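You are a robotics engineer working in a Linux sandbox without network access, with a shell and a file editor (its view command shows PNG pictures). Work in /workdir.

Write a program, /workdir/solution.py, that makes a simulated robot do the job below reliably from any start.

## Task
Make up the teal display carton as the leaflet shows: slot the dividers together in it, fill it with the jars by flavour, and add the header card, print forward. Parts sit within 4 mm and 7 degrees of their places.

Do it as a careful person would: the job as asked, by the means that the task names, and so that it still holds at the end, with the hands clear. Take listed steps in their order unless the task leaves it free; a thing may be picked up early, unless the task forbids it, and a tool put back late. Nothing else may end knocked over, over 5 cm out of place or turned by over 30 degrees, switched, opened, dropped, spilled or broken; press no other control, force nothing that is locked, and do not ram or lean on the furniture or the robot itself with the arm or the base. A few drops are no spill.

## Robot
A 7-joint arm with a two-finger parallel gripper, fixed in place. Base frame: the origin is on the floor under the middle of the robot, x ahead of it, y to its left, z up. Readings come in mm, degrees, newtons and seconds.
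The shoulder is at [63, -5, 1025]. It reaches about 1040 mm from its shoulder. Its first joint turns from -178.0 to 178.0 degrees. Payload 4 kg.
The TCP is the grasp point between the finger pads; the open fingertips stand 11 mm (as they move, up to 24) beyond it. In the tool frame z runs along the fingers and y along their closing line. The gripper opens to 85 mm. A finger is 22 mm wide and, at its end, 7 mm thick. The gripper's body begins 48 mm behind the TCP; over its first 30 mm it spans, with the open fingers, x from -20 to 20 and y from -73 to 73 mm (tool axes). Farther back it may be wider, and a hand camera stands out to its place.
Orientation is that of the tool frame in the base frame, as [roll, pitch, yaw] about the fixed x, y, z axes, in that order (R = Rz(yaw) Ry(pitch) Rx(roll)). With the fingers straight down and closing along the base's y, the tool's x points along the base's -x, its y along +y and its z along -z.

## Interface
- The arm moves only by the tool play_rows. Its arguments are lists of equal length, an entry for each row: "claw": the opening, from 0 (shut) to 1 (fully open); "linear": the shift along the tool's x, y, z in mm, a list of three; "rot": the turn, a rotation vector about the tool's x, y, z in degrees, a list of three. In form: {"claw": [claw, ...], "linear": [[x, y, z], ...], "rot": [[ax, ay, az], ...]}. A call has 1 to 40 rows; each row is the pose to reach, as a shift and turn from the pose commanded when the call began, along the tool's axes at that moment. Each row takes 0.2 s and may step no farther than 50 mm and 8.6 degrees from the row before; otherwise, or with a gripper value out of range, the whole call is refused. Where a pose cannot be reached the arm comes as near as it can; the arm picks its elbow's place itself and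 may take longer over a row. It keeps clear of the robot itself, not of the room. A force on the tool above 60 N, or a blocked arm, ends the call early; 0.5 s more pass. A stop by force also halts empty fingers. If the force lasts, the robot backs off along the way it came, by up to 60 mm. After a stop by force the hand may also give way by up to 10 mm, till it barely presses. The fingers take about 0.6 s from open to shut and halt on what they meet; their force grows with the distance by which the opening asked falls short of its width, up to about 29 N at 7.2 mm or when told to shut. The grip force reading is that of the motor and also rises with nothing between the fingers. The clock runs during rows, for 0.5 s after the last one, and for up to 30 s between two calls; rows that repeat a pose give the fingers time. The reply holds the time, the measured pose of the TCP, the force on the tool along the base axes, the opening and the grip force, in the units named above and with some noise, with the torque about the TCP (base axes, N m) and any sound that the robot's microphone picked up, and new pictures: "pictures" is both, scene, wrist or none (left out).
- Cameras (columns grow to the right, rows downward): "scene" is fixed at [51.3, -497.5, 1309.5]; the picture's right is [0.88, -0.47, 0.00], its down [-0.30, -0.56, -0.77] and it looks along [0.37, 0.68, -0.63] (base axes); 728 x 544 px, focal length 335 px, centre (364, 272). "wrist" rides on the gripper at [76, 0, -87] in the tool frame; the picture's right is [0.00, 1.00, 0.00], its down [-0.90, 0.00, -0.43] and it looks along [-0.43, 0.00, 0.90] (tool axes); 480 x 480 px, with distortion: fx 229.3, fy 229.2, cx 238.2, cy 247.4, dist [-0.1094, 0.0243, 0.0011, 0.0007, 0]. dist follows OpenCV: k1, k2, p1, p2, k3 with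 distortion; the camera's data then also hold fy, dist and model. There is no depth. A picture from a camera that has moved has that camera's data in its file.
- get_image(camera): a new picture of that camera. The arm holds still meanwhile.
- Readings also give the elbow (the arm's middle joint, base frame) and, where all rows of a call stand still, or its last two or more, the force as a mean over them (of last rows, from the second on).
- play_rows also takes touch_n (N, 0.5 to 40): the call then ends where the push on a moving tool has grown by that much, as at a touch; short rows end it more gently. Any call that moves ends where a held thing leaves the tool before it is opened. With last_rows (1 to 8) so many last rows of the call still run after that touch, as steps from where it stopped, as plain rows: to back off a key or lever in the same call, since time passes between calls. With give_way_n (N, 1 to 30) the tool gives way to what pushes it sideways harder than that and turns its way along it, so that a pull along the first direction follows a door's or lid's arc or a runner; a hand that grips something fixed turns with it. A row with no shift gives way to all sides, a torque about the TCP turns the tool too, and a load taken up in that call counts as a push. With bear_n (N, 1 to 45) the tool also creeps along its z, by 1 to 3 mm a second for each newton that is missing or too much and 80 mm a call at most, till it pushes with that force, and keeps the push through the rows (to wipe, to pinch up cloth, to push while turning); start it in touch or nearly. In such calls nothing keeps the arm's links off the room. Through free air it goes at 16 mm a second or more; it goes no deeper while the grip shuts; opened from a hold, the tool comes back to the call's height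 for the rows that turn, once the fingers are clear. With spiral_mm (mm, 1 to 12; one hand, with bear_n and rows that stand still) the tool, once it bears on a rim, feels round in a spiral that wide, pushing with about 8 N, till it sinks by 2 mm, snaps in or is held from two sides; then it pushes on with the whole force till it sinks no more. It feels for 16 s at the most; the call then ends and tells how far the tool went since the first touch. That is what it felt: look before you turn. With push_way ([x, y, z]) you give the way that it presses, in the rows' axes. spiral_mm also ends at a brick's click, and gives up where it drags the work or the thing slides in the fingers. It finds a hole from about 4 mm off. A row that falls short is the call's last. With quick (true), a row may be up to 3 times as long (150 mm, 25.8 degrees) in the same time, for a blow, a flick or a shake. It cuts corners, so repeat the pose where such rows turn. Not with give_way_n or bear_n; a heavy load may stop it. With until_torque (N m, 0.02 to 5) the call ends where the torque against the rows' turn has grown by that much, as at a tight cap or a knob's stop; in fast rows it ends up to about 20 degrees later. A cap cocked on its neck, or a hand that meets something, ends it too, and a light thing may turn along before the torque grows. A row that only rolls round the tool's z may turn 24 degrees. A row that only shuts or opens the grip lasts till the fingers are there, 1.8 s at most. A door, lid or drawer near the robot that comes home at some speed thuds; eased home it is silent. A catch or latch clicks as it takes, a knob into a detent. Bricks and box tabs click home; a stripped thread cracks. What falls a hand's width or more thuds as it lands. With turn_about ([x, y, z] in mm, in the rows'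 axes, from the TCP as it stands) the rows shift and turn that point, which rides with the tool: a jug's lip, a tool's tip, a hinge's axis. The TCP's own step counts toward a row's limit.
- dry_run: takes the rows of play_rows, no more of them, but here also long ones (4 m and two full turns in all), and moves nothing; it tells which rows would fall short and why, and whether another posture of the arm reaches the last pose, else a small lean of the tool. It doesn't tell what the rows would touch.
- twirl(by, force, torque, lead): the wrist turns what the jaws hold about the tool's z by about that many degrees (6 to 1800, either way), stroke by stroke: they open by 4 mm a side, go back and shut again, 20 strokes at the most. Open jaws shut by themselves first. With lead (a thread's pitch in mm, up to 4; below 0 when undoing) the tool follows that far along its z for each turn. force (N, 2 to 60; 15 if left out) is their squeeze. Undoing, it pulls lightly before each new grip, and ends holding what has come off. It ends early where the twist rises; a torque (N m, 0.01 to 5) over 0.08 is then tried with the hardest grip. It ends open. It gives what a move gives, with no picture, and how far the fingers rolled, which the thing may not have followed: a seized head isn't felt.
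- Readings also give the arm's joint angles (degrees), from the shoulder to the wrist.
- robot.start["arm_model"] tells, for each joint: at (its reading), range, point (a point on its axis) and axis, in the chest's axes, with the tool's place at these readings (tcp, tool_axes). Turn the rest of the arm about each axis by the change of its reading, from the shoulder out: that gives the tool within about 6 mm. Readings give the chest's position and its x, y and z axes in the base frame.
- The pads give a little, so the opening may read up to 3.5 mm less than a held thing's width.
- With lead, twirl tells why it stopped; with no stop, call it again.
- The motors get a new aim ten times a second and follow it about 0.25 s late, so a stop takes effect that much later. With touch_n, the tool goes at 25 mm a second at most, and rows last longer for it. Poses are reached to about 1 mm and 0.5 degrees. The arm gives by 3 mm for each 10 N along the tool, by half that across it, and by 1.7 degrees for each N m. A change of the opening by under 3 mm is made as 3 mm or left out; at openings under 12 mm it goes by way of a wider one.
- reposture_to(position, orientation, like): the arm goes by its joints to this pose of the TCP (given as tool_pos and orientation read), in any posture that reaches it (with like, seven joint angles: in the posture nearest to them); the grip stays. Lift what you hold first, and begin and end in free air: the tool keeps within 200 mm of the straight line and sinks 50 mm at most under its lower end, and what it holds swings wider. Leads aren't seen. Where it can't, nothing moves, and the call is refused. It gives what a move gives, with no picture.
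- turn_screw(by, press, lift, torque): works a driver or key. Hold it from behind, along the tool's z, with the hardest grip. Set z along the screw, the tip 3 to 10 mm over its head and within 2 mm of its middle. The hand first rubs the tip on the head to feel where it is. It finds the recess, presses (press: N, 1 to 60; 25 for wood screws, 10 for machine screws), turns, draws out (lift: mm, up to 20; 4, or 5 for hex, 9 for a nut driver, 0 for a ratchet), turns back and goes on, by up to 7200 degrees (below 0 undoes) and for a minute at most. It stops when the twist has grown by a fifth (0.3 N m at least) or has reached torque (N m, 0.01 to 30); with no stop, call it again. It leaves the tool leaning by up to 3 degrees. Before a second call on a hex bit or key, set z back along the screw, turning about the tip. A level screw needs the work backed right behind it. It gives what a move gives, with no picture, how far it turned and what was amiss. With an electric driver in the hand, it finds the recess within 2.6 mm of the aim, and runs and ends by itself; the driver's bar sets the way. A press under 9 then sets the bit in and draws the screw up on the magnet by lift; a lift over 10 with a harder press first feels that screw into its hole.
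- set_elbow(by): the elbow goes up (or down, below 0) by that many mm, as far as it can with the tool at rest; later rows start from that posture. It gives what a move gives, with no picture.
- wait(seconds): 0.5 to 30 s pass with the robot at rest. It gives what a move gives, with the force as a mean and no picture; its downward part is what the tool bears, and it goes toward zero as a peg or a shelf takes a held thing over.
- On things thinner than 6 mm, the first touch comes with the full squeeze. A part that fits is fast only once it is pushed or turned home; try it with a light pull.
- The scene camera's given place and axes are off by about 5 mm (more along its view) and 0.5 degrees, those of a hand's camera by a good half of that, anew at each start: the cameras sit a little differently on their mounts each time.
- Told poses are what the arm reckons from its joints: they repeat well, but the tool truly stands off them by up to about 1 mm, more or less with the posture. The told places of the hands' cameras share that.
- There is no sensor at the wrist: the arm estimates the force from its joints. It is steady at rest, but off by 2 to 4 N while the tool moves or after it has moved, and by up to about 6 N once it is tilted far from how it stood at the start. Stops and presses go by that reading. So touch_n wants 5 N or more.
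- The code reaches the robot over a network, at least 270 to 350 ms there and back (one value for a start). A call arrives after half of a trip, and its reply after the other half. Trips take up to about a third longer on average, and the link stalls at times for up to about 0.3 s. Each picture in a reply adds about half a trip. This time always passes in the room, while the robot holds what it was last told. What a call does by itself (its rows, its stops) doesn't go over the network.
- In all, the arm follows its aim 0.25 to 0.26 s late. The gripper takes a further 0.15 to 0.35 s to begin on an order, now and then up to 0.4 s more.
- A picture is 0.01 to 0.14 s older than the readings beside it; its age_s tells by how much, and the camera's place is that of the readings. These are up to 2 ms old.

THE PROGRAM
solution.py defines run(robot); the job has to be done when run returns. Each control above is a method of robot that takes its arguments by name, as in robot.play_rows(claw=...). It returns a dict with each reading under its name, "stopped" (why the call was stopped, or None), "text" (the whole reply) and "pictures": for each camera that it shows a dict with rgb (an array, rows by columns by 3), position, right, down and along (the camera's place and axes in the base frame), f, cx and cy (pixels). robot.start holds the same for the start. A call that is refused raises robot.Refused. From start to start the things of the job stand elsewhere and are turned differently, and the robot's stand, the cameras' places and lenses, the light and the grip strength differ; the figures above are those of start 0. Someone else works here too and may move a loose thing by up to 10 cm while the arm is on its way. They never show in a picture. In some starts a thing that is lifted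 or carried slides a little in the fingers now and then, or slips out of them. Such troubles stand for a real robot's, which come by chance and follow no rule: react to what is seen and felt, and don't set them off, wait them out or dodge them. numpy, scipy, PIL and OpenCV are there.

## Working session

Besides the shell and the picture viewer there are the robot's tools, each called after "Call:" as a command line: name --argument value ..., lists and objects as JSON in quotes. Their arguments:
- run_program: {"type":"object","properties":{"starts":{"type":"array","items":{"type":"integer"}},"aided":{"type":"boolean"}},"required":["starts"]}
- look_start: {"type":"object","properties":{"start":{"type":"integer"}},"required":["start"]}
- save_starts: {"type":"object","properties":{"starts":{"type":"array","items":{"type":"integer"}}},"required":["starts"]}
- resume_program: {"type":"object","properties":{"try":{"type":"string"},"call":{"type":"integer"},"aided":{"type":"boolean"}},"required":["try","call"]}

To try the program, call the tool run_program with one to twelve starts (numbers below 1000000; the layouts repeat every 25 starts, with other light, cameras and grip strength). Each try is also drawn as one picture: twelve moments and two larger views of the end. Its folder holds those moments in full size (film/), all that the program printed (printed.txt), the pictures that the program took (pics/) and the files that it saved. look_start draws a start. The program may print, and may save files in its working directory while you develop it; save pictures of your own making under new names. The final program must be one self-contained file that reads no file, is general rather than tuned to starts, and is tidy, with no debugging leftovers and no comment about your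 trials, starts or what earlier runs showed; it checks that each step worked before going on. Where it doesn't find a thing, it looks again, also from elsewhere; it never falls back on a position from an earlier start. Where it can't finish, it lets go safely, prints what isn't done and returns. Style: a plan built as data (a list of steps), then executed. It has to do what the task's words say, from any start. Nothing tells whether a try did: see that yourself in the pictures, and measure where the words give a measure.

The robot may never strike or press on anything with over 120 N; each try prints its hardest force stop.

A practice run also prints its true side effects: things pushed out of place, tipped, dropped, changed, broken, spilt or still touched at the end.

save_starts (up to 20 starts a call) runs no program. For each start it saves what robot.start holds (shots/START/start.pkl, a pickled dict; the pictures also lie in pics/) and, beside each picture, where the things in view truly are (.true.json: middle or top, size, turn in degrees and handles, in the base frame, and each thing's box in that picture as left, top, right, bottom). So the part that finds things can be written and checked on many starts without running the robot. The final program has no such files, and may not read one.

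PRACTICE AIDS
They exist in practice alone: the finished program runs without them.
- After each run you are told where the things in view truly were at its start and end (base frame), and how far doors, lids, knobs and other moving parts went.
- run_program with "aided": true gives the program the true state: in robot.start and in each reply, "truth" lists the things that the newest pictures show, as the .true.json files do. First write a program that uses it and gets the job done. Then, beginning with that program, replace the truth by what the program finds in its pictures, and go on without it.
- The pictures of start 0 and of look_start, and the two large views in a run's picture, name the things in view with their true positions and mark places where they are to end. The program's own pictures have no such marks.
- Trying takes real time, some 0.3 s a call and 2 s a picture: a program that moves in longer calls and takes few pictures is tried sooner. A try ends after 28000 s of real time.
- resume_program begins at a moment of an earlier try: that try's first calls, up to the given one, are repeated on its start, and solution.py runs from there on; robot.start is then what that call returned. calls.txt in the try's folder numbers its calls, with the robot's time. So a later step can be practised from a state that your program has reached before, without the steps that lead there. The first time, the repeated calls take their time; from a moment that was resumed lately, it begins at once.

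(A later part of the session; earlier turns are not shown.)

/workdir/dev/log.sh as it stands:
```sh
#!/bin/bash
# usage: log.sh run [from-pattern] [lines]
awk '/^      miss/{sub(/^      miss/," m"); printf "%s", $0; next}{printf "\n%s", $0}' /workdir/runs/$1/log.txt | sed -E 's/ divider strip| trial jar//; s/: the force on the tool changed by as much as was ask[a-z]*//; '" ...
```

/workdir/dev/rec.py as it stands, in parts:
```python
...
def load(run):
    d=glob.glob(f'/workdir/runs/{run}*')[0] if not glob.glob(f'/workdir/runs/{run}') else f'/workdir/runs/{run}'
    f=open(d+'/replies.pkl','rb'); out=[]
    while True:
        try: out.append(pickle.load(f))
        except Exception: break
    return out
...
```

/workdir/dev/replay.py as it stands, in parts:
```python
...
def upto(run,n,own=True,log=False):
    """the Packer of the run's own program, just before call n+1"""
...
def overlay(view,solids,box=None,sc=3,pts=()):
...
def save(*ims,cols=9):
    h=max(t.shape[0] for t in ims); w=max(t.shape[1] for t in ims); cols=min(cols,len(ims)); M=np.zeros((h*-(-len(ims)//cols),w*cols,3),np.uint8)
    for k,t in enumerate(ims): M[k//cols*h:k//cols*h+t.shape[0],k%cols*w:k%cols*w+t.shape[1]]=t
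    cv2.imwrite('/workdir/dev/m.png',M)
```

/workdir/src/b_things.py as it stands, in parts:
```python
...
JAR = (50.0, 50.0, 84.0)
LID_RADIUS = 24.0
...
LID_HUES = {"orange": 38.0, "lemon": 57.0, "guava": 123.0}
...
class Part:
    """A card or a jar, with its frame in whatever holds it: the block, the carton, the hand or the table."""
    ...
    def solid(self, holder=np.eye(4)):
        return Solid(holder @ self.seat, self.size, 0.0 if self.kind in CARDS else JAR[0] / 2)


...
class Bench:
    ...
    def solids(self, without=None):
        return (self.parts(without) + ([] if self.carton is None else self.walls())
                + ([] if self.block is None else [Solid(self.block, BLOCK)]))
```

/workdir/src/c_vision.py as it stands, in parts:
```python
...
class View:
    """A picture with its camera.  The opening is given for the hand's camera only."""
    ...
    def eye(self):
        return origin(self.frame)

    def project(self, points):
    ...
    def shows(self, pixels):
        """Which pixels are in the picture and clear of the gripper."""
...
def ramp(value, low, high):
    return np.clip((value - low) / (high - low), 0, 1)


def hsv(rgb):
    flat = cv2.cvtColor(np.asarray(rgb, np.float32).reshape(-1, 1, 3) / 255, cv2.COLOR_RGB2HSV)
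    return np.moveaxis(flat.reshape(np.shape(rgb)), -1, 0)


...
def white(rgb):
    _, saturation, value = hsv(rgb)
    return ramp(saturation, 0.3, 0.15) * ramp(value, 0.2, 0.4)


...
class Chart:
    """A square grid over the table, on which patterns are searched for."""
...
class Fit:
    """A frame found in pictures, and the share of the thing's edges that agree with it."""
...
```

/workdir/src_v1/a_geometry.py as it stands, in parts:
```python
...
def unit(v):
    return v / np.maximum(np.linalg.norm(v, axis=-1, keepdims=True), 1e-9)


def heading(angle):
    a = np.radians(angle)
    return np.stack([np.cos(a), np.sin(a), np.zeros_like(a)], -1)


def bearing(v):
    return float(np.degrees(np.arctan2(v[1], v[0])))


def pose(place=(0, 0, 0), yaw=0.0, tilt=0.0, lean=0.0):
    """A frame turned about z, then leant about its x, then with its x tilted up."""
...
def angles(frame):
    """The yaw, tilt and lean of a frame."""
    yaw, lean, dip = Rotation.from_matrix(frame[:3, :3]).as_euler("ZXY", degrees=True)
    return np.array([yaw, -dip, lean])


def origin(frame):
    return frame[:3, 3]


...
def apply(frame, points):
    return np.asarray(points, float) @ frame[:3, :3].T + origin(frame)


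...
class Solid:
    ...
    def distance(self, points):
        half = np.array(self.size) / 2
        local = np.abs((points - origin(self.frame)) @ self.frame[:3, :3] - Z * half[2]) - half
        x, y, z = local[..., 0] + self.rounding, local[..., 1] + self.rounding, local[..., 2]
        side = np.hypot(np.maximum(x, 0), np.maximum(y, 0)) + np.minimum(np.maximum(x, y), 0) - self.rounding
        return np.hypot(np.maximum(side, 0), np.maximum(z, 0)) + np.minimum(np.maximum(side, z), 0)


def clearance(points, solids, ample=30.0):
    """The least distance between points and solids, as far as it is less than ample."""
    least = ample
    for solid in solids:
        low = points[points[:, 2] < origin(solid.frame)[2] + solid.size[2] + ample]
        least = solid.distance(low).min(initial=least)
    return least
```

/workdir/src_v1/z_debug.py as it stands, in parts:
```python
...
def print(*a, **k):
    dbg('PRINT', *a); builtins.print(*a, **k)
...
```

```bash
cd /workdir && cat dev/rec.py dev/replay.py dev/lib.py; ls dev; python3 dev/rec.py 017_start21 3 1.0 14 017_start24:14 017_start23:45
```

```text
import pickle,cv2,numpy as np,sys,glob
def load(run):
    d=glob.glob(f'/workdir/runs/{run}*')[0] if not glob.glob(f'/workdir/runs/{run}') else f'/workdir/runs/{run}'
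    f=open(d+'/replies.pkl','rb'); out=[]
    while True:
        try: out.append(pickle.load(f))
        except Exception: break
    return out
def dec(r):
    r=dict(r); r['pictures']={c:dict(p,rgb=cv2.imdecode(p['rgb'],1)) for c,p in r['pictures'].items()}; return r
if __name__=='__main__':
    # rec.py run cols scale n[@x0,y0,x1,y1] ...
    R=load(sys.argv[1]); cols=int(sys.argv[2]); sc=float(sys.argv[3]); T=[]
    for a in sys.argv[4:]:
        if ':' in a: r,a=a.split(':'); R=load(r)
        n,*c=a.split('@'); im=list(dec(R[int(n)][2])['pictures'].values())[0]['rgb'][:,:,::-1]
        if c: x0,y0,x1,y1=map(int,c[0].split(',')); im=im[y0:y1,x0:x1]
        im=cv2.resize(im,None,fx=sc,fy=sc,interpolation=cv2.INTER_CUBIC if sc>1 else cv2.INTER_AREA); cv2.putText(im,n,(3,14),0,0.5,(255,0,255),1); T.append(im)
    h=max(t.shape[0] for t in T); w=max(t.shape[1] for t in T); M=np.zeros((h*-(-len(T)//cols),w*cols,3),np.uint8)
    for k,t in enumerate(T): M[k//cols*h:k//cols*h+t.shape[0],k%cols*w:k%cols*w+t.shape[1]]=t
    cv2.imwrite('/workdir/dev/m.png',M)
from lib import *
import lib, rec
class Done(BaseException): pass
class Replay:
    class Refused(Exception): pass
    def __init__(s,run,stop=10**9):
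        s.R=rec.load(run); s.start=rec.dec(s.R[0][2]); s.n=0; s.stop=stop
    def __getattr__(s,name):
        def call(**kw):
            if s.n>=s.stop or s.n+1>=len(s.R): raise Done
            s.n+=1
            if s.R[s.n][0]!=name: print('DIVERGED at',s.n,name,s.R[s.n][0]); raise Done
            return rec.dec(s.R[s.n][2])
        return call
def upto(run,n,own=True,log=False):
    """the Packer of the run's own program, just before call n+1"""
    d=(glob.glob(f'/workdir/runs/{run}') or glob.glob(f'/workdir/runs/{run}*'))[0]
    import types
    m=types.ModuleType('sol'); sys.modules['sol']=m
    exec(compile(open(d+'/solution.py' if own else '/workdir/solution.py').read(),'sol','exec'),m.__dict__)
    box=[]; old=m.Packer.__init__
    def init(s,r): box.append(s); old(s,r)
    m.Packer.__init__=init
    if log: m._LOG[0]=sys.stdout
    try: m.run(Replay(run,n))
    except Done: pass
    return box[0]
def overlay(view,solids,box=None,sc=3,pts=()):
    x0,y0,x1,y1=box or (0,0,view.rgb.shape[1],view.rgb.shape[0])
    im=cv2.resize(view.rgb[y0:y1,x0:x1,::-1].astype(np.uint8),None,fx=sc,fy=sc,interpolation=cv2.INTER_CUBIC)
    def dot(P,c):
        for p in (view.project(P)-(x0,y0)+0.5)*sc-0.5:
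            if 0<=p[0]<im.shape[1]-1 and 0<=p[1]<im.shape[0]-1: im[int(round(p[1])),int(round(p[0]))]=c
    for s in solids:
        w,d,h=s.size
        P=np.vstack([heading(np.arange(0,360,2.))*w/2+Z*z for z in (0,h)]) if s.rounding else box_points((-w/2,-d/2,0),(w/2,d/2,h),0.7)
        dot(apply(s.frame,P),(255,0,255))
    for P in pts: dot(P,(0,255,255))
    return im
def save(*ims,cols=9):
    h=max(t.shape[0] for t in ims); w=max(t.shape[1] for t in ims); cols=min(cols,len(ims)); M=np.zeros((h*-(-len(ims)//cols),w*cols,3),np.uint8)
    for k,t in enumerate(ims): M[k//cols*h:k//cols*h+t.shape[0],k%cols*w:k%cols*w+t.shape[1]]=t
    cv2.imwrite('/workdir/dev/m.png',M)
import glob,pickle,json,time,sys
for f in sorted(glob.glob('/workdir/src/[a-z]_*.py')): exec(compile(open(f).read(),f,'exec'))
np.set_printoptions(suppress=True,precision=2,linewidth=220)
def truth(s):
    t=json.load(open(f'/workdir/shots/{s%25}/pics/000_scene.true.json'))['things']
    carton=pose(t[0]['centre'][:2]+[740],t[0]['yaw']); block=pose(t[2]['centre'][:2]+[740],t[2]['yaw'])
    return carton,block,[(x['name'].split()[0],np.array(x['centre'][:2]+[824.])) for x in t if 'jar' in x['name']]
def diff(a,b):
    d=inverse(a)@b; return np.r_[origin(d),yaw_of(d)]
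def pk(f):
    d=pickle.load(open(f,'rb')); return View(d['pictures']['wrist'],d['last']['opening'])
base.py
exp1.py
g1.py
g2.py
hues.py
k1.py
layouts.png
leafs.py
lib.py
log.sh
m.png
m2.png
mont.py
ov0.png
ov1.png
ov2.png
ov3.png
ov4.png
overview.py
plot.py
rec.py
replay.py
t1.py
t2.py
t3.py
t4.py
t5.py
t6.py
t7.py
t8.py
t9.py
v.py
x1.py
```

View /workdir/dev/m.png

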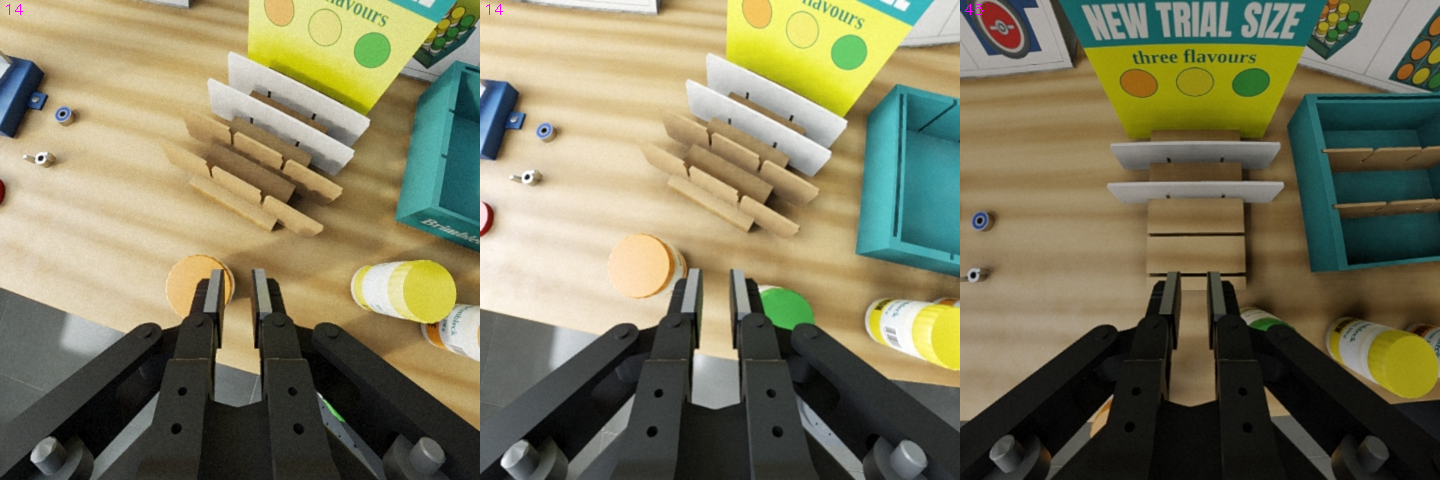

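```bash
cd /workdir/dev && cat > u1.py <<'E'
from replay import *
ims=[]
for run in ('017_start21','017_start24'):
    p=upto(run,14); b=p.bench; v=p.arm.view
    ims.append(overlay(v,[],(140,40,380,250),3)); ims.append(overlay(v,[c.solid(b.block) for c in b.stock],(140,40,380,250),3))
save(*ims,cols=2)
E
python3 u1.py
```

```text
Could not slot in the back brown divider: the brown card is not where it was
Could not slot in the back brown divider: the brown card is not where it was
```

View /workdir/dev/m.png

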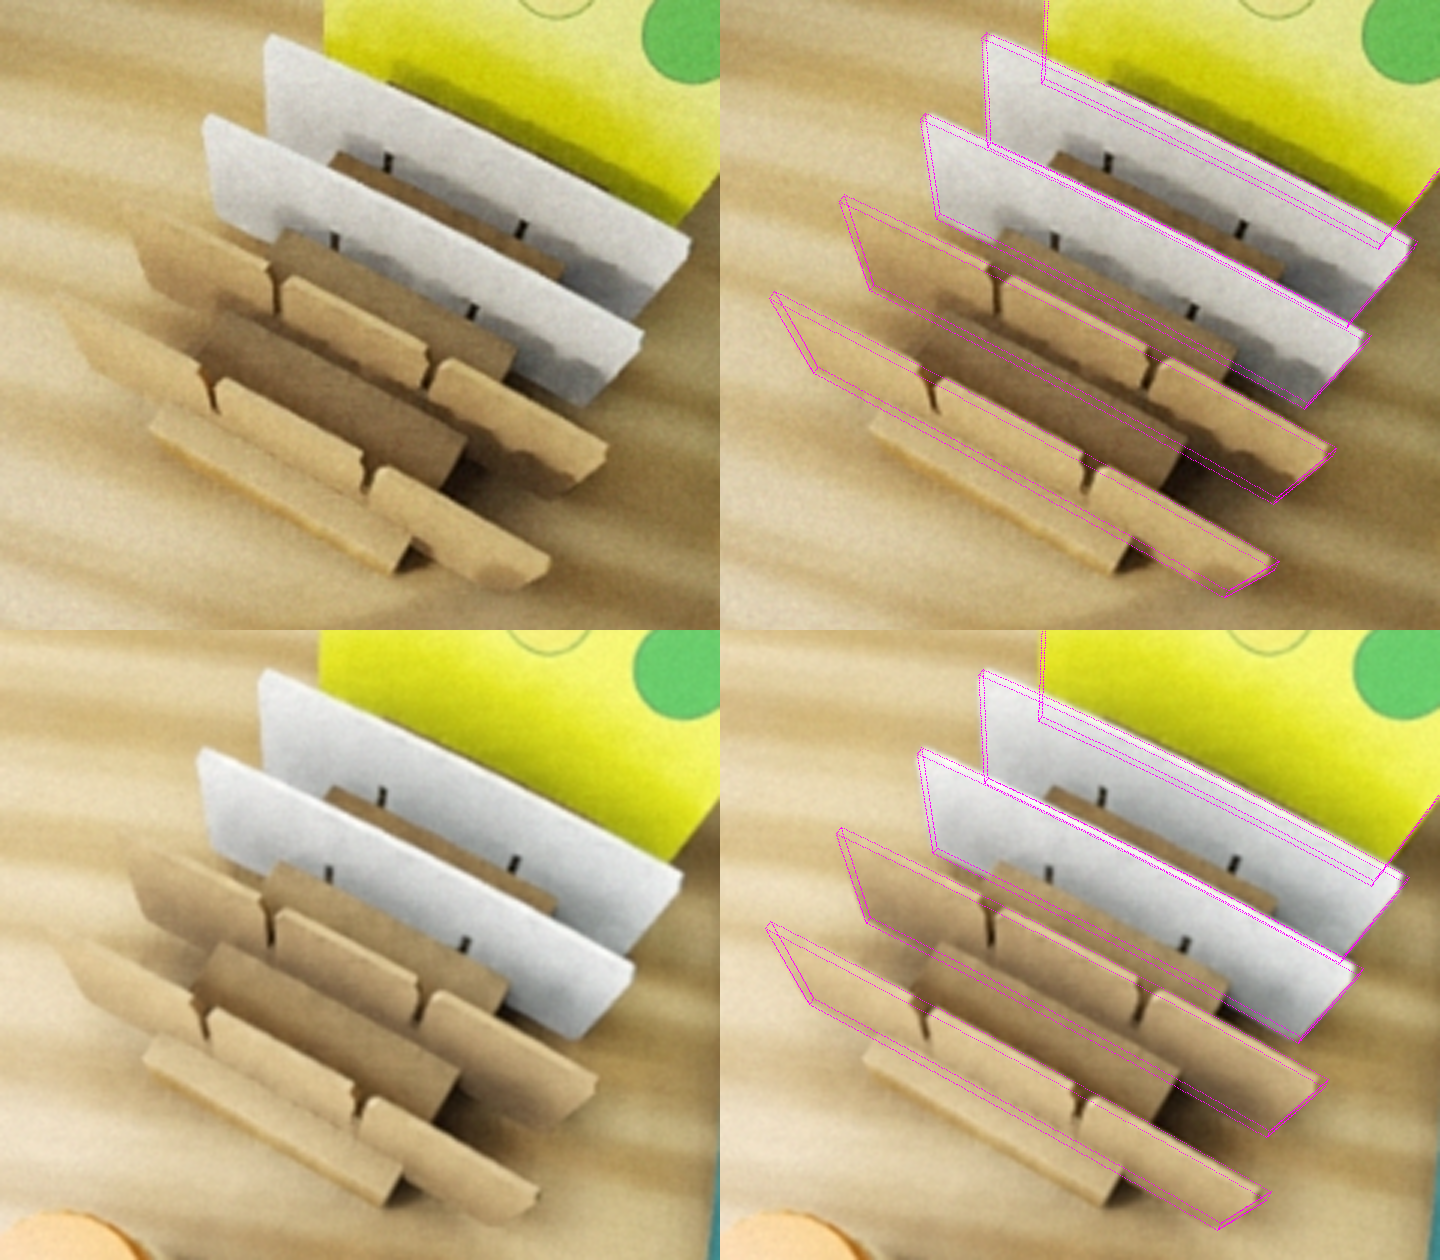

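```bash
cd /workdir && python3 dev/rec.py 017_start17 3 1.0 99 100 101 017_start18:125 126 127
```

```text
(no output)
```

View /workdir/dev/m.png

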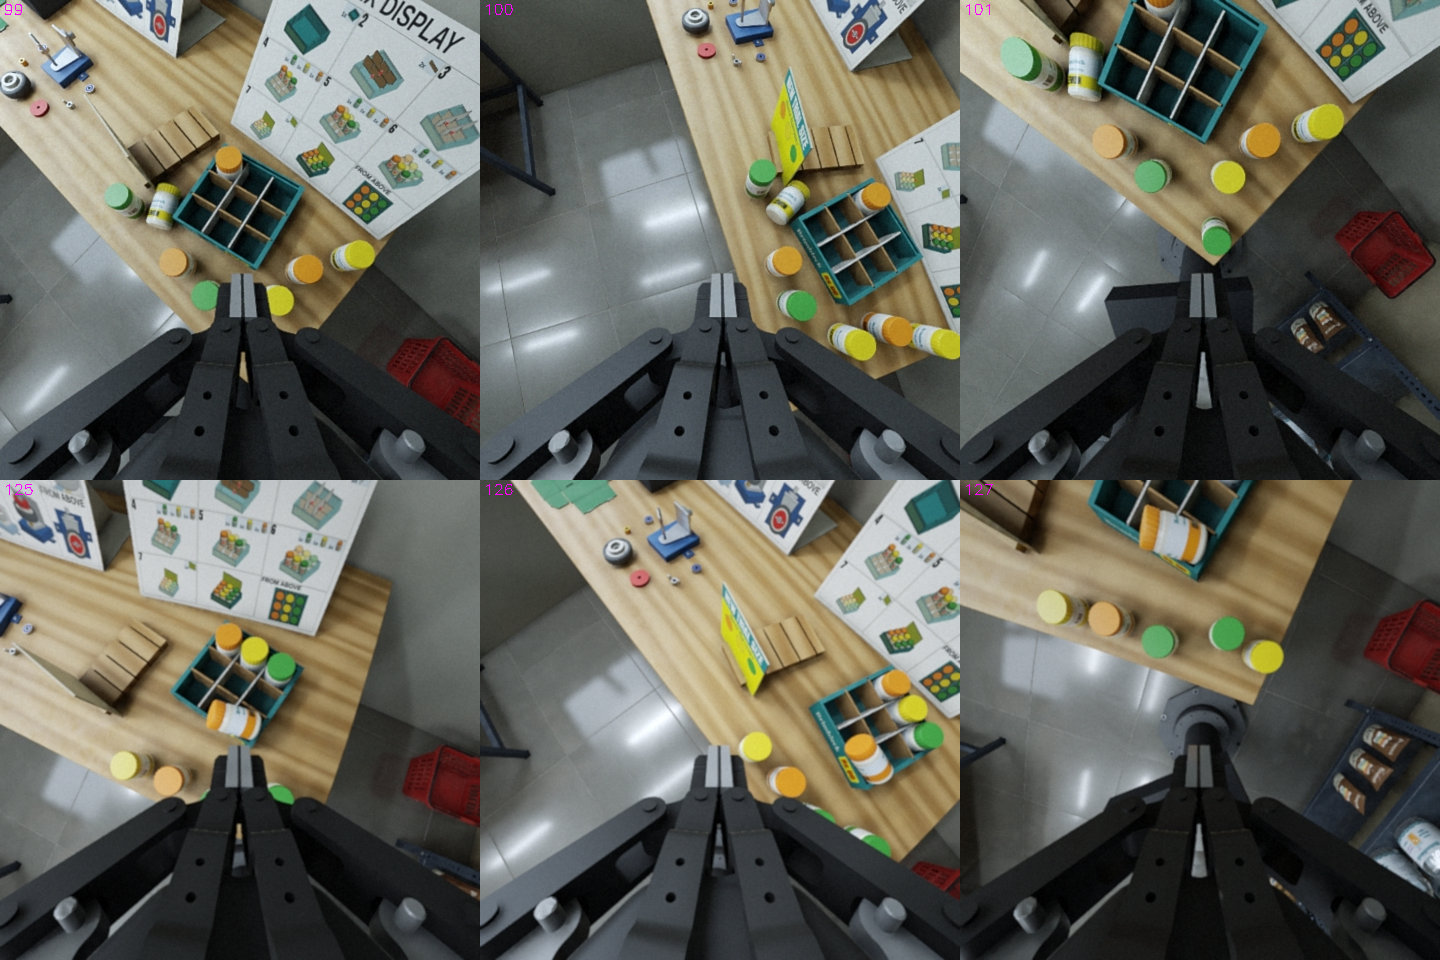

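```bash
cd /workdir && python3 dev/rec.py 017_start17 3 4.0 101@60,5,180,125 99@100,145,220,265 100@240,140,360,260 017_start18:127@155,0,275,120 125@175,170,295,290 126@330,210,450,330
```

```text
(no output)
```

View /workdir/dev/m.png

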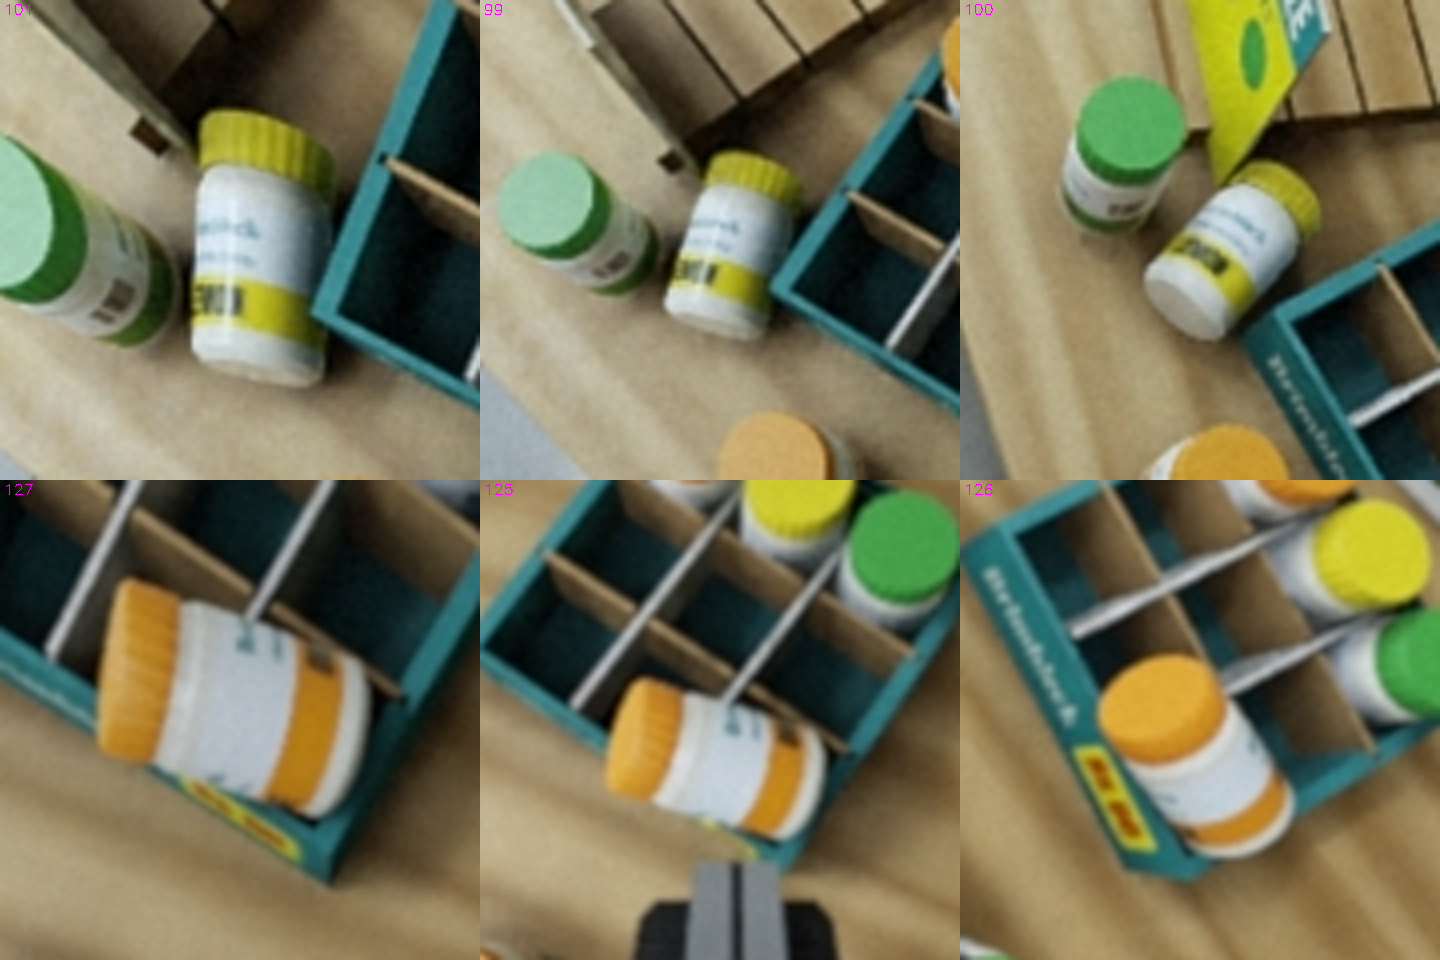

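```bash
cd /workdir && cp -r src src_v2 && cat >> src/c_vision.py <<'E'

def jar_pattern():
    """Samples on and just off a jar whose x axis is turned to the eye.

    The rows hold a point (from the jar's middle), the way that it faces and the weights of white and of the flavour's colour.
    """
    plain, coloured, half = np.array([1, -0.5]), np.array([-0.5, 1.5]), JAR[2] / 2
    rows = []
    for heights, weights in (((3, 9, 31, 47, 64), plain), ((16, 23, 72, 81), coloured)):
        for z in np.subtract(heights, half):
            rows += [(LID_RADIUS * out + Z * z, out, weights) for out in heading(np.array([-55, -20, 20, 55]))]
            rows += [((LID_RADIUS + off) * out + Z * z, 0.3 * X, -np.sign(off) * weights.clip(0))
                     for out in (Y, -Y) for off in (-3, 4)]
    for end, weights in ((-Z, plain), (Z, coloured)):
        rows += [(half * end + (LID_RADIUS - 5) * out, 1.5 * end, weights) for out in heading(np.arange(0, 360, 45))]
        rows += [(half * end + (LID_RADIUS + 5) * out, end, -weights.clip(0)) for out in heading(np.arange(90, 271, 45))]
    return map(np.array, zip(*rows))


def jar_likeness(views, hue):
    """A function that tells how well jars, given by their middles and axes, match the views."""
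    def coloured(rgb):
        seen, saturation, value = hsv(rgb)
        least = 0.5 if hue < 45 else 0.25       # wood has the hue of orange
        return ramp(np.abs(seen - hue), 5 + hue / 6, hue / 7) * ramp(saturation, least, least + 0.2) * ramp(value, 0.1, 0.25)

    shades = [np.dstack([white(view.rgb), coloured(view.rgb)]) for view in views]
    points, normals, weights = jar_pattern()

    def likeness(middles, axes):
        total = count = 0
        for view, shade in zip(views, shades):
            sight = unit(view.eye - middles)
            side = unit(np.cross(axes, sight))
            bases = np.stack([np.cross(side, axes), side, axes], 1)
            pixels = view.project(middles[:, None] + points @ bases)
            facing = np.maximum(np.einsum("nij,nj->ni", bases, sight) @ normals.T, 0) * view.shows(pixels)
            seen = cv2.remap(shade, np.float32(pixels), None, cv2.INTER_LINEAR)
            total, count = total + (facing * (seen * weights).sum(-1)).sum(1), count + facing.sum(1)
        return total / (count + 20)

    return likeness


def search_jar(views, hue, places, rounds=14):
    """The best match for a jar in any attitude with its middle near one of the places, by mutation and selection."""
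    likeness, random = jar_likeness(views, hue), np.random.default_rng(len(views))
    middles, axes = random.choice(places, 12000), unit(random.normal(size=(12000, 3)))
    for spread, kept in zip(np.geomspace(8, 0.5, rounds), np.geomspace(300, 10, rounds)):
        best = np.resize(np.argsort(-likeness(middles, axes))[:int(kept)], 2000)
        middles = middles[best] + random.normal(0, spread, (2000, 3))
        axes = unit(axes[best] + random.normal(0, spread / 30, (2000, 3)))
    scores = likeness(middles, axes)
    middle, axis = middles[scores.argmax()], axes[scores.argmax()]
    return Fit(scores.max(), pose(middle, bearing(-axis), np.degrees(np.arccos(axis[2]))) @ pose(-Z * JAR[2] / 2))

E
cd dev && cat > u2.py <<'E'
from replay import *
ims=[]
for run,first,kind,tr in (('017_start17',99,'lemon',(608,134,765)),('017_start18',125,'orange',(566,-203,814))):
    p=upto(run,first+3); b=p.bench; R=rec.load(run)
    views=[View(rec.dec(r)['pictures']['wrist'],r['opening'],p.arm.correction) for n,k,r in R[first:] if r['pictures']][:4]
    t=time.time()
    places=np.array(tr)+np.random.uniform(-30,30,(500,3))
    f=search_jar(views,LID_HUES[kind]+p.cast,places)
    print(f.share,apply(f.frame,Z*42),angles(f.frame),time.time()-t)
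    for v in views[:3]:
        c=np.clip(v.project(np.array(tr,float)).astype(int),60,420)
        ims.append(overlay(v,[Part(kind,f.frame).solid()],(c[0]-60,c[1]-60,c[0]+60,c[1]+60),3,[apply(f.frame,heading(np.arange(0,360,2.))*25+Z*z) for z in (12.5,27,68)]))
save(*ims,cols=3)
E
python3 u2.py
```

```text
Could not put the lemon jar in the back row: the lemon jar has slipped out of the fingers
0.6761509327436072 [609.07 133.41 765.6 ] [161.38  88.93   0.  ] 3.1131861209869385
Could not slot in the front brown divider: the brown card did not go in
Could not put the guava jar in the back row: the guava jar has slipped out of the fingers
Could not put the orange jar in the middle row: the orange jar has slipped out of the fingers
0.7890664464687559 [ 564.46 -203.62  813.09] [-125.77   68.35    0.  ] 3.183908462524414
```

View /workdir/dev/m.png

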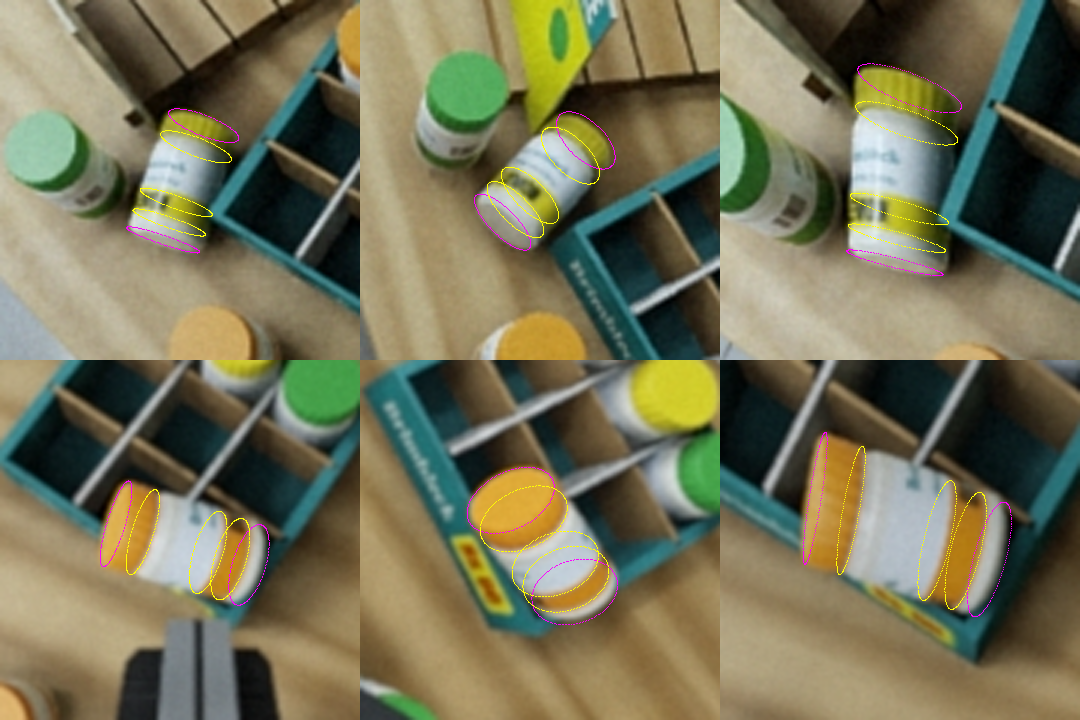

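```bash
cd /workdir && W=170 dev/log.sh 017_start20 ===== 2000 | grep -B6 -A12 "carton is not where" | grep -v TRUE; echo; W=170 dev/log.sh 017_start16 ===== 2000 | grep -B5  "jar is not where"; grep "TRUE lemon" runs/017_start16/log.txt | head; echo; cat runs/017_*/log.txt | grep -E "^sight_carton" | awk '{print $NF}' | sort -n | head -30 | tr '\n' ' '; echo; cat runs/017_*/log.txt | grep -E "^fed" | awk '{print $NF}' | sort -n | tail -20 | tr '\n' ' '; echo; cat runs/017_*/log.txt | grep -E "^slot_in short" | awk '{print $NF}' | sort -n | tr '\n' ' '; echo; cat runs/017_*/log.txt | grep -E "^jar short" | awk '{print $NF}' | sort -n | tail -8| tr '\n' ' '; echo;  cat runs/017_*/log.txt | grep -E "^lid_shift" | awk '{print $NF}' | sort -n | head -12| tr '\n' ' '; echo;  cat runs/017_*/log.txt | grep -E "^squared" | awk '{print $NF}' | sort -n | tr '\n' ' '
```

```text
  #88 play_ 24 P t356 [704.9 -168.3 927.4] F [-2.8 0.4 -1.6] op 49.30  
HELD orange <706.6 -168.9 890.6|-34.5 0.3 -0.1>
fit_carton [0.74 0.54 0 0.17] [22] [50]
fit_carton [0.96 0.75 0 0.39] [23] [50]
sight_carton <630.6 -153.1 739.3|-149.4 -0.0 0.0> moved <0.7 0.5 0.0|0.2 -0.0 0.0> 0.44
PRINT Could not put the orange jar in the back row: the carton is not where it was
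  #89 play_ 13 P t360 [466.3 -108.6 1088.8] F [-1.4 1.3 -2.4] op 49.30  
fit_carton [-0.3 0.13 -0 -0.07] [127] [172]
fit_carton [-0.3 0.13 -0 0.35] [127] [172]
note_carton <631.3 -152.2 739.3|-149.6 -0.0 0.0> 0.74
  #90 play_ 13 P t364 [705.2 -168.7 927.6] F [-1.8 1.3 -0.5] op 49.30  
HELD orange <707.0 -169.0 890.8|-34.8 0.1 0.3>
fit_carton [0.78 0.68 0 0.03] [35] [50]
fit_carton [0.87 0.73 0 0.09] [35] [50]
sight_carton <631.0 -153.2 739.3|-149.6 -0.0 0.0> moved <0.8 0.7 0.0|0.0 -0.0 0.0> 0.70
  #91 play_ 29 T t371 [704.9 -170 821.1] F [-1.1 1.1 1.8] op 49.30  

lid_shift orange [-1.11 0.03 0] 0.93
===== put the lemon jar in the back row
  #94 play_ 11 P t372 [564.6 -440.2 870.2] F [-0.1 -0.2 0.4] op 70.00  
      TRUE lemon (568.0, -396.0, 782.0) 154.00 0 m [-0.53 0.29 0.09] [-0.18 -0 0.1]
lid_shift lemon [0 0 0] 0.00
PRINT Could not put the lemon jar in the back row: the lemon jar is not where it was
      TRUE lemon trial jar (571.0, -13.0, 782.0) -33.00 0
      TRUE lemon trial jar (424.0, -262.0, 782.0) -71.00 0
      TRUE lemon trial jar (579.0, -449.0, 782.0) 161.00 0
      TRUE lemon trial jar (568.0, -396.0, 782.0) 154.00 0
      TRUE lemon trial jar (662.0, -237.0, 892.0) -158.00 0
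      TRUE lemon trial jar (662.0, -237.0, 786.0) -158.00 0
      TRUE lemon trial jar (622.0, -196.0, 892.0) -2.00 0
      TRUE lemon trial jar (622.0, -197.0, 786.0) -2.00 0
      TRUE lemon trial jar (581.0, -157.0, 892.0) 19.00 0
      TRUE lemon trial jar (581.0, -157.0, 786.0) 19.00 0

0.44 0.51 0.56 0.62 0.67 0.69 0.69 0.70 0.71 0.71 0.71 0.74 0.74 0.75 0.75 0.75 0.76 0.76 0.76 0.77 0.77 0.78 0.79 0.79 0.79 0.80 0.80 0.81 0.81 0.82 
1.20 1.20 1.20 1.30 1.40 1.40 1.40 1.70 1.70 1.70 1.70 1.70 1.90 2.20 2.20 2.50 2.60 3.10 4.40 7.00 
-0.40 -0.30 -0.30 -0.30 -0.20 -0.20 -0.20 -0.20 -0.20 -0.20 -0.10 -0.10 -0.10 -0.10 -0.10 -0.10 -0.10 -0.00 -0.00 -0.00 -0.00 0.00 0.00 0.00 0.00 0.00 0.10 0.10 0.10 0.10 0.10 0.10 0.10 0.10 0.10 0.10 0.10 0.10 0.10 0.10 0.10 0.10 0.10 0.20 0.20 0.20 0.20 0.20 0.20 0.20 0.20 0.30 0.30 0.30 0.30 0.30 0.70 0.90 51.90 
0.53 0.56 0.75 0.76 1.96 1.99 5.36 5.89 
0.00 0.00 0.00 0.00 0.00 0.00 0.00 0.00 0.00 0.00 0.00 0.00 
-1.10 -0.91 -0.80 -0.70 -0.50 -0.47 -0.45 -0.41 -0.41 -0.32 -0.31 -0.30 -0.30 -0.30 -0.30 -0.26 -0.24 -0.22 -0.21 -0.21 -0.20 -0.20 -0.20 -0.20 -0.20 -0.20 -0.17 -0.12 -0.12 -0.10 -0.10 -0.10 -0.10 -0.10 -0.10 -0.10 -0.10 -0.10 -0.01 -0.00 -0.00 -0.00 -0.00 0.00 0.00 0.02 0.07 0.09 0.10 0.10 0.19 0.19 0.20 0.20 0.30 3.60 5.20 6.44 15.78 
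```

```bash
cd /workdir && for r in runs/017_*; do echo -n "$r: "; grep -A12 "^jar short" $r/log.txt | grep -c xxx | tr '\n' ' '; grep -E "^lid_shift|^jar short|^  #" $r/log.txt | awk '/^  #/{n=$1} /^jar short/{f=1} /^lid_shift/{if(f){printf "%s%s:%s ", substr($2,1,1), n, $NF; f=0} else if($NF<0.5) printf "(%s:%s) ", n, $NF}'; echo; done; cat runs/017_*/log.txt | grep -E "^fit_card" | awk '{gsub(/[\[\]]/,""); printf "%.2f ", $4/$5}'
```

```text
runs/017_start15: 0 o#94:0.00 l#102:0.32 g#110:0.45 o#118:0.00 l#126:0.00 g#134:0.00 o#142:0.00 l#150:0.00 g#158:0.00 
runs/017_start16: 0 o#92:0.00 (#94:0.00) l#104:0.27 g#112:0.00 o#120:0.00 l#128:0.00 g#136:0.00 o#144:0.00 l#152:0.00 g#160:0.00 (#161:0.00) (#163:0.00) (#182:0.00) 
runs/017_start17: 0 o#93:0.00 
runs/017_start18: 0 o#98:0.00 l#106:0.61 g#120:0.98 
runs/017_start19: 0 o#93:0.00 l#101:0.00 g#109:0.00 o#117:0.00 l#125:0.00 g#133:0.00 o#141:0.00 l#149:0.00 g#157:0.00 (#158:0.00) (#160:0.00) (#178:0.00) 
runs/017_start20: 0 o#93:0.00 l#101:0.00 g#109:0.00 o#117:0.00 l#125:0.00 g#133:0.00 o#141:0.00 l#163:0.00 g#171:0.00 (#172:0.00) (#174:0.00) (#193:0.00) 
runs/017_start21: 0 
runs/017_start22: 0 o#100:0.00 l#108:0.00 g#116:0.00 o#124:0.00 l#132:0.00 g#140:0.00 o#148:0.00 l#156:0.00 g#164:0.00 (#165:0.00) (#168:0.00) (#186:0.00) 
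runs/017_start23: 0 o#111:0.00 l#119:0.00 g#127:0.00 o#135:0.00 l#143:0.00 g#151:0.00 o#159:0.00 l#167:0.00 g#175:0.00 (#176:0.00) (#178:0.00) (#196:0.00) 
runs/017_start24: 0 
runs/017_start6: 0 o#101:0.00 l#109:0.00 g#117:0.00 o#125:0.00 l#133:0.00 g#141:0.00 o#149:0.00 l#157:0.00 g#165:0.00 
runs/017_start8: 0 o#93:0.00 l#101:0.00 g#109:0.00 o#117:0.00 l#125:0.00 g#133:0.00 o#141:0.00 l#149:0.00 g#157:0.00 
1.00 1.00 1.00 0.00 0.96 1.00 1.00 1.00 1.00 1.00 1.00 1.00 1.00 1.00 1.00 1.00 1.00 1.00 0.89 1.00 1.00 1.00 0.57 1.00 0.64 0.91 0.70 0.67 0.64 0.81 0.65 0.50 0.58 0.66 0.96 0.93 0.96 1.00 1.00 0.95 1.00 1.00 0.59 0.52 0.56 0.52 0.50 0.50 0.50 0.50 1.00 1.00 1.00 1.00 1.00 1.00 1.00 1.00 0.97 1.00 1.00 1.00 1.00 1.00 1.00 1.00 0.50 0.87 0.50 0.91 0.50 0.52 0.50 0.50 0.77 0.96 0.87 0.91 1.00 1.00 0.65 1.00 
```

```bash
cd /workdir && python3 dev/rec.py 017_start19 3 1.0 125 126 158 159 178 017_start20:88
```

```text
(no output)
```

View /workdir/dev/m.png

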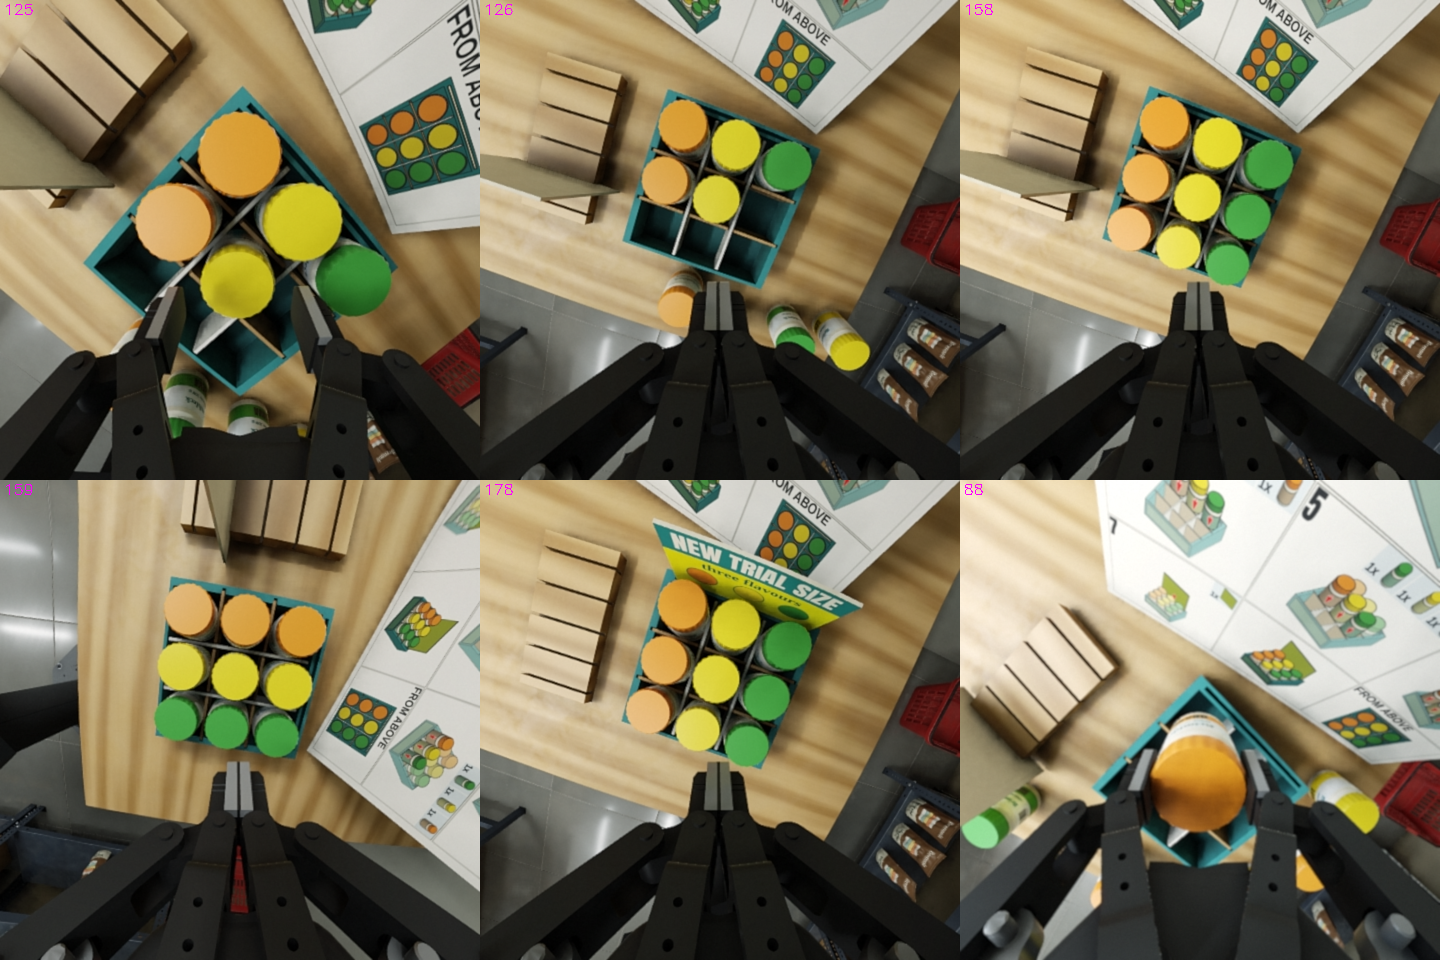

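```bash
cd /workdir && python3 - <<'E'
import re
def sub(f,a,b,n=1):
    s=open('src/'+f).read(); assert s.count(a)>=1,(f,a); 
    if n==1: assert s.count(a)==1,(f,a,s.count(a))
    open('src/'+f,'w').write(s.replace(a,b))
s=open('src/c_vision.py').read()
s=s[:s.index('def jar_likeness')]+'''def coloured(rgb, hue):
    seen, saturation, value = hsv(rgb)
    least = 0.5 if hue < 47 else 0.25       # wood has the hue of orange
    return ramp(np.abs(seen - hue), 5 + hue / 6, hue / 7) * ramp(saturation, least, least + 0.2) * ramp(value, 0.1, 0.25)


class JarSearch:
    """Finds a jar in any attitude by its white and coloured bands."""

    def __init__(self, views, hue):
        self.views = views
        self.shades = [np.dstack([white(view.rgb), coloured(view.rgb, hue)]) for view in views]
        self.points, self.normals, self.weights = jar_pattern()

    def places(self, near, span, table, solids):
        """The free places around which the views show most of both white and the colour."""
        places = np.vstack([Chart(near, span, 8).points.reshape(-1, 3) + Z * (table + z) for z in range(25, 120, 10)])
        mixed = []
        for view, shade in zip(self.views, self.shades):
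            pixels = view.project(places)
            column, row = np.int32(pixels.clip(0, np.subtract(shade.shape[1::-1], 1))).T
            mixed.append(np.where(view.shows(pixels), cv2.blur(shade, (35, 35)).prod(-1)[row, column] ** 0.5, np.nan))
        score = np.nansum(mixed, 0) / (np.isfinite(mixed).sum(0) + 1)
        return places[np.argsort(-score * (room_at(places, solids) > 15))[:1500]]

    def likeness(self, middles, axes):
        total = count = 0
        for view, shade in zip(self.views, self.shades):
            sight = unit(view.eye - middles)
            side = unit(np.cross(axes, sight))
            bases = np.stack([np.cross(side, axes), side, axes], 1)
            pixels = view.project(middles[:, None] + self.points @ bases)
            facing = (np.maximum(np.einsum("nij,nj->ni", bases, sight) @ self.normals.T, 0) * view.shows(pixels))[..., None]
            seen = cv2.remap(shade, np.float32(pixels), None, cv2.INTER_LINEAR)
            seen -= (facing * seen).sum(1, keepdims=True) / (facing.sum(1, keepdims=True) + 1e-6)
            total, count = total + (facing * seen * self.weights).sum((1, 2)), count + facing.sum((1, 2))
        return total / (count + 30)

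    def best(self, near, span, table, solids):
        """The best match clear of the solids, found by mutation and selection."""
        def score():
            return self.likeness(middles, axes) * (room_at(middles, solids) > 15) * (middles[:, 2] > table + 20)

        random = np.random.default_rng(len(self.views))
        middles, axes = random.choice(self.places(near, span, table, solids), 15000), unit(random.normal(size=(15000, 3)))
        for spread, kept in zip(np.geomspace(8, 0.5, 14), np.geomspace(300, 10, 14)):
            chosen = np.resize(np.argsort(-score())[:int(kept)], 2000)
            middles = middles[chosen] + random.normal(0, spread, (2000, 3))
            axes = unit(axes[chosen] + random.normal(0, spread / 30, (2000, 3)))
        share, middle, axis = max(zip(score(), middles, axes), key=lambda found: found[0])
        return Fit(share, pose(middle, bearing(-axis), np.degrees(np.arccos(axis[2]))) @ pose(-Z * JAR[2] / 2))


'''
open('src/c_vision.py','w').write(s)
sub('a_geometry.py','def clearance(','''def room_at(points, solids):
    """The distance from each point to the nearest solid."""
    return np.min([solid.distance(points) for solid in solids], 0)


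def clearance(''')
E
cd dev && cat > u2.py <<'E'
from replay import *
ims=[]
for run,first,kind,tr in (('017_start17',99,'lemon',(608,134,765)),('017_start18',125,'orange',(566,-203,814))):
    p=upto(run,first+4); b=p.bench; R=rec.load(run)
    allv=[View(rec.dec(r)['pictures']['wrist'],r['opening'],p.arm.correction) for n,k,r in R[first:] if r['pictures']]
    for n in (3,4,9):
      for k in LID_HUES:
        t=time.time()
        f=JarSearch(allv[:n],LID_HUES[k]+p.cast).best(origin(b.carton),500,b.table,b.solids())
        print(n,k,k==kind,round(f.share,2),apply(f.frame,Z*42),angles(f.frame),round(time.time()-t))
E
python3 u2.py
```

```text
Could not put the lemon jar in the back row: the lemon jar has slipped out of the fingers
3 orange False 0.31 [713.91 -17.95 808.96] [-21.99  83.4    0.  ] 5
3 lemon True 0.5 [609.29 133.34 764.55] [161.99  89.31   0.  ] 4
3 guava False 0.26 [ 572.54 -312.42  761.69] [-107.58   53.32    0.  ] 3
4 orange False 0.27 [713.66 -18.49 810.28] [-23.94  85.01   0.  ] 5
4 lemon True 0.5 [608.66 133.28 766.27] [161.69  88.66   0.  ] 3
4 guava False 0.27 [ 575.38 -311.    760.26] [-103.05   49.36    0.  ] 2
9 orange False 0.29 [708.86 -27.02 809.57] [-35.65  83.85   0.  ] 6
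9 lemon True 0.54 [608.78 133.96 765.43] [161.83  89.67   0.  ] 6
9 guava False 0.28 [ 579.97 -312.17  759.91] [-99.96  54.63   0.  ] 5
Could not slot in the front brown divider: the brown card did not go in
Could not put the guava jar in the back row: the guava jar has slipped out of the fingers
Could not put the orange jar in the middle row: the orange jar has slipped out of the fingers
3 orange True 0.56 [ 564.81 -204.18  812.98] [-127.18   69.01    0.  ] 2
3 lemon False 0.29 [ 700.48 -309.13  811.43] [-36.96  76.35   0.  ] 2
3 guava False 0.24 [ 708.39 -439.99  774.09] [-139.86   86.5     0.  ] 2
4 orange True 0.58 [ 564.24 -203.55  813.1 ] [-124.75   68.73    0.  ] 3
4 lemon False 0.26 [ 872.62 -308.49  788.31] [-8.79 80.41  0.  ] 4
4 guava False 0.24 [ 749.54 -434.68  764.31] [-74.83  53.9    0.  ] 3
9 orange True 0.6 [ 564.55 -203.44  813.47] [-125.7    67.59    0.  ] 6
9 lemon False 0.28 [ 872.23 -307.78  789.1 ] [-8.01 79.64  0.  ] 7
9 guava False 0.26 [ 753.24 -439.3   759.58] [-76.31  55.46   0.  ] 6/workdir/src/c_vision.py:483: RuntimeWarning: invalid value encountered in sqrt
  mixed.append(np.where(view.shows(pixels), cv2.blur(shade, (35, 35)).prod(-1)[row, column] ** 0.5, np.nan))
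```

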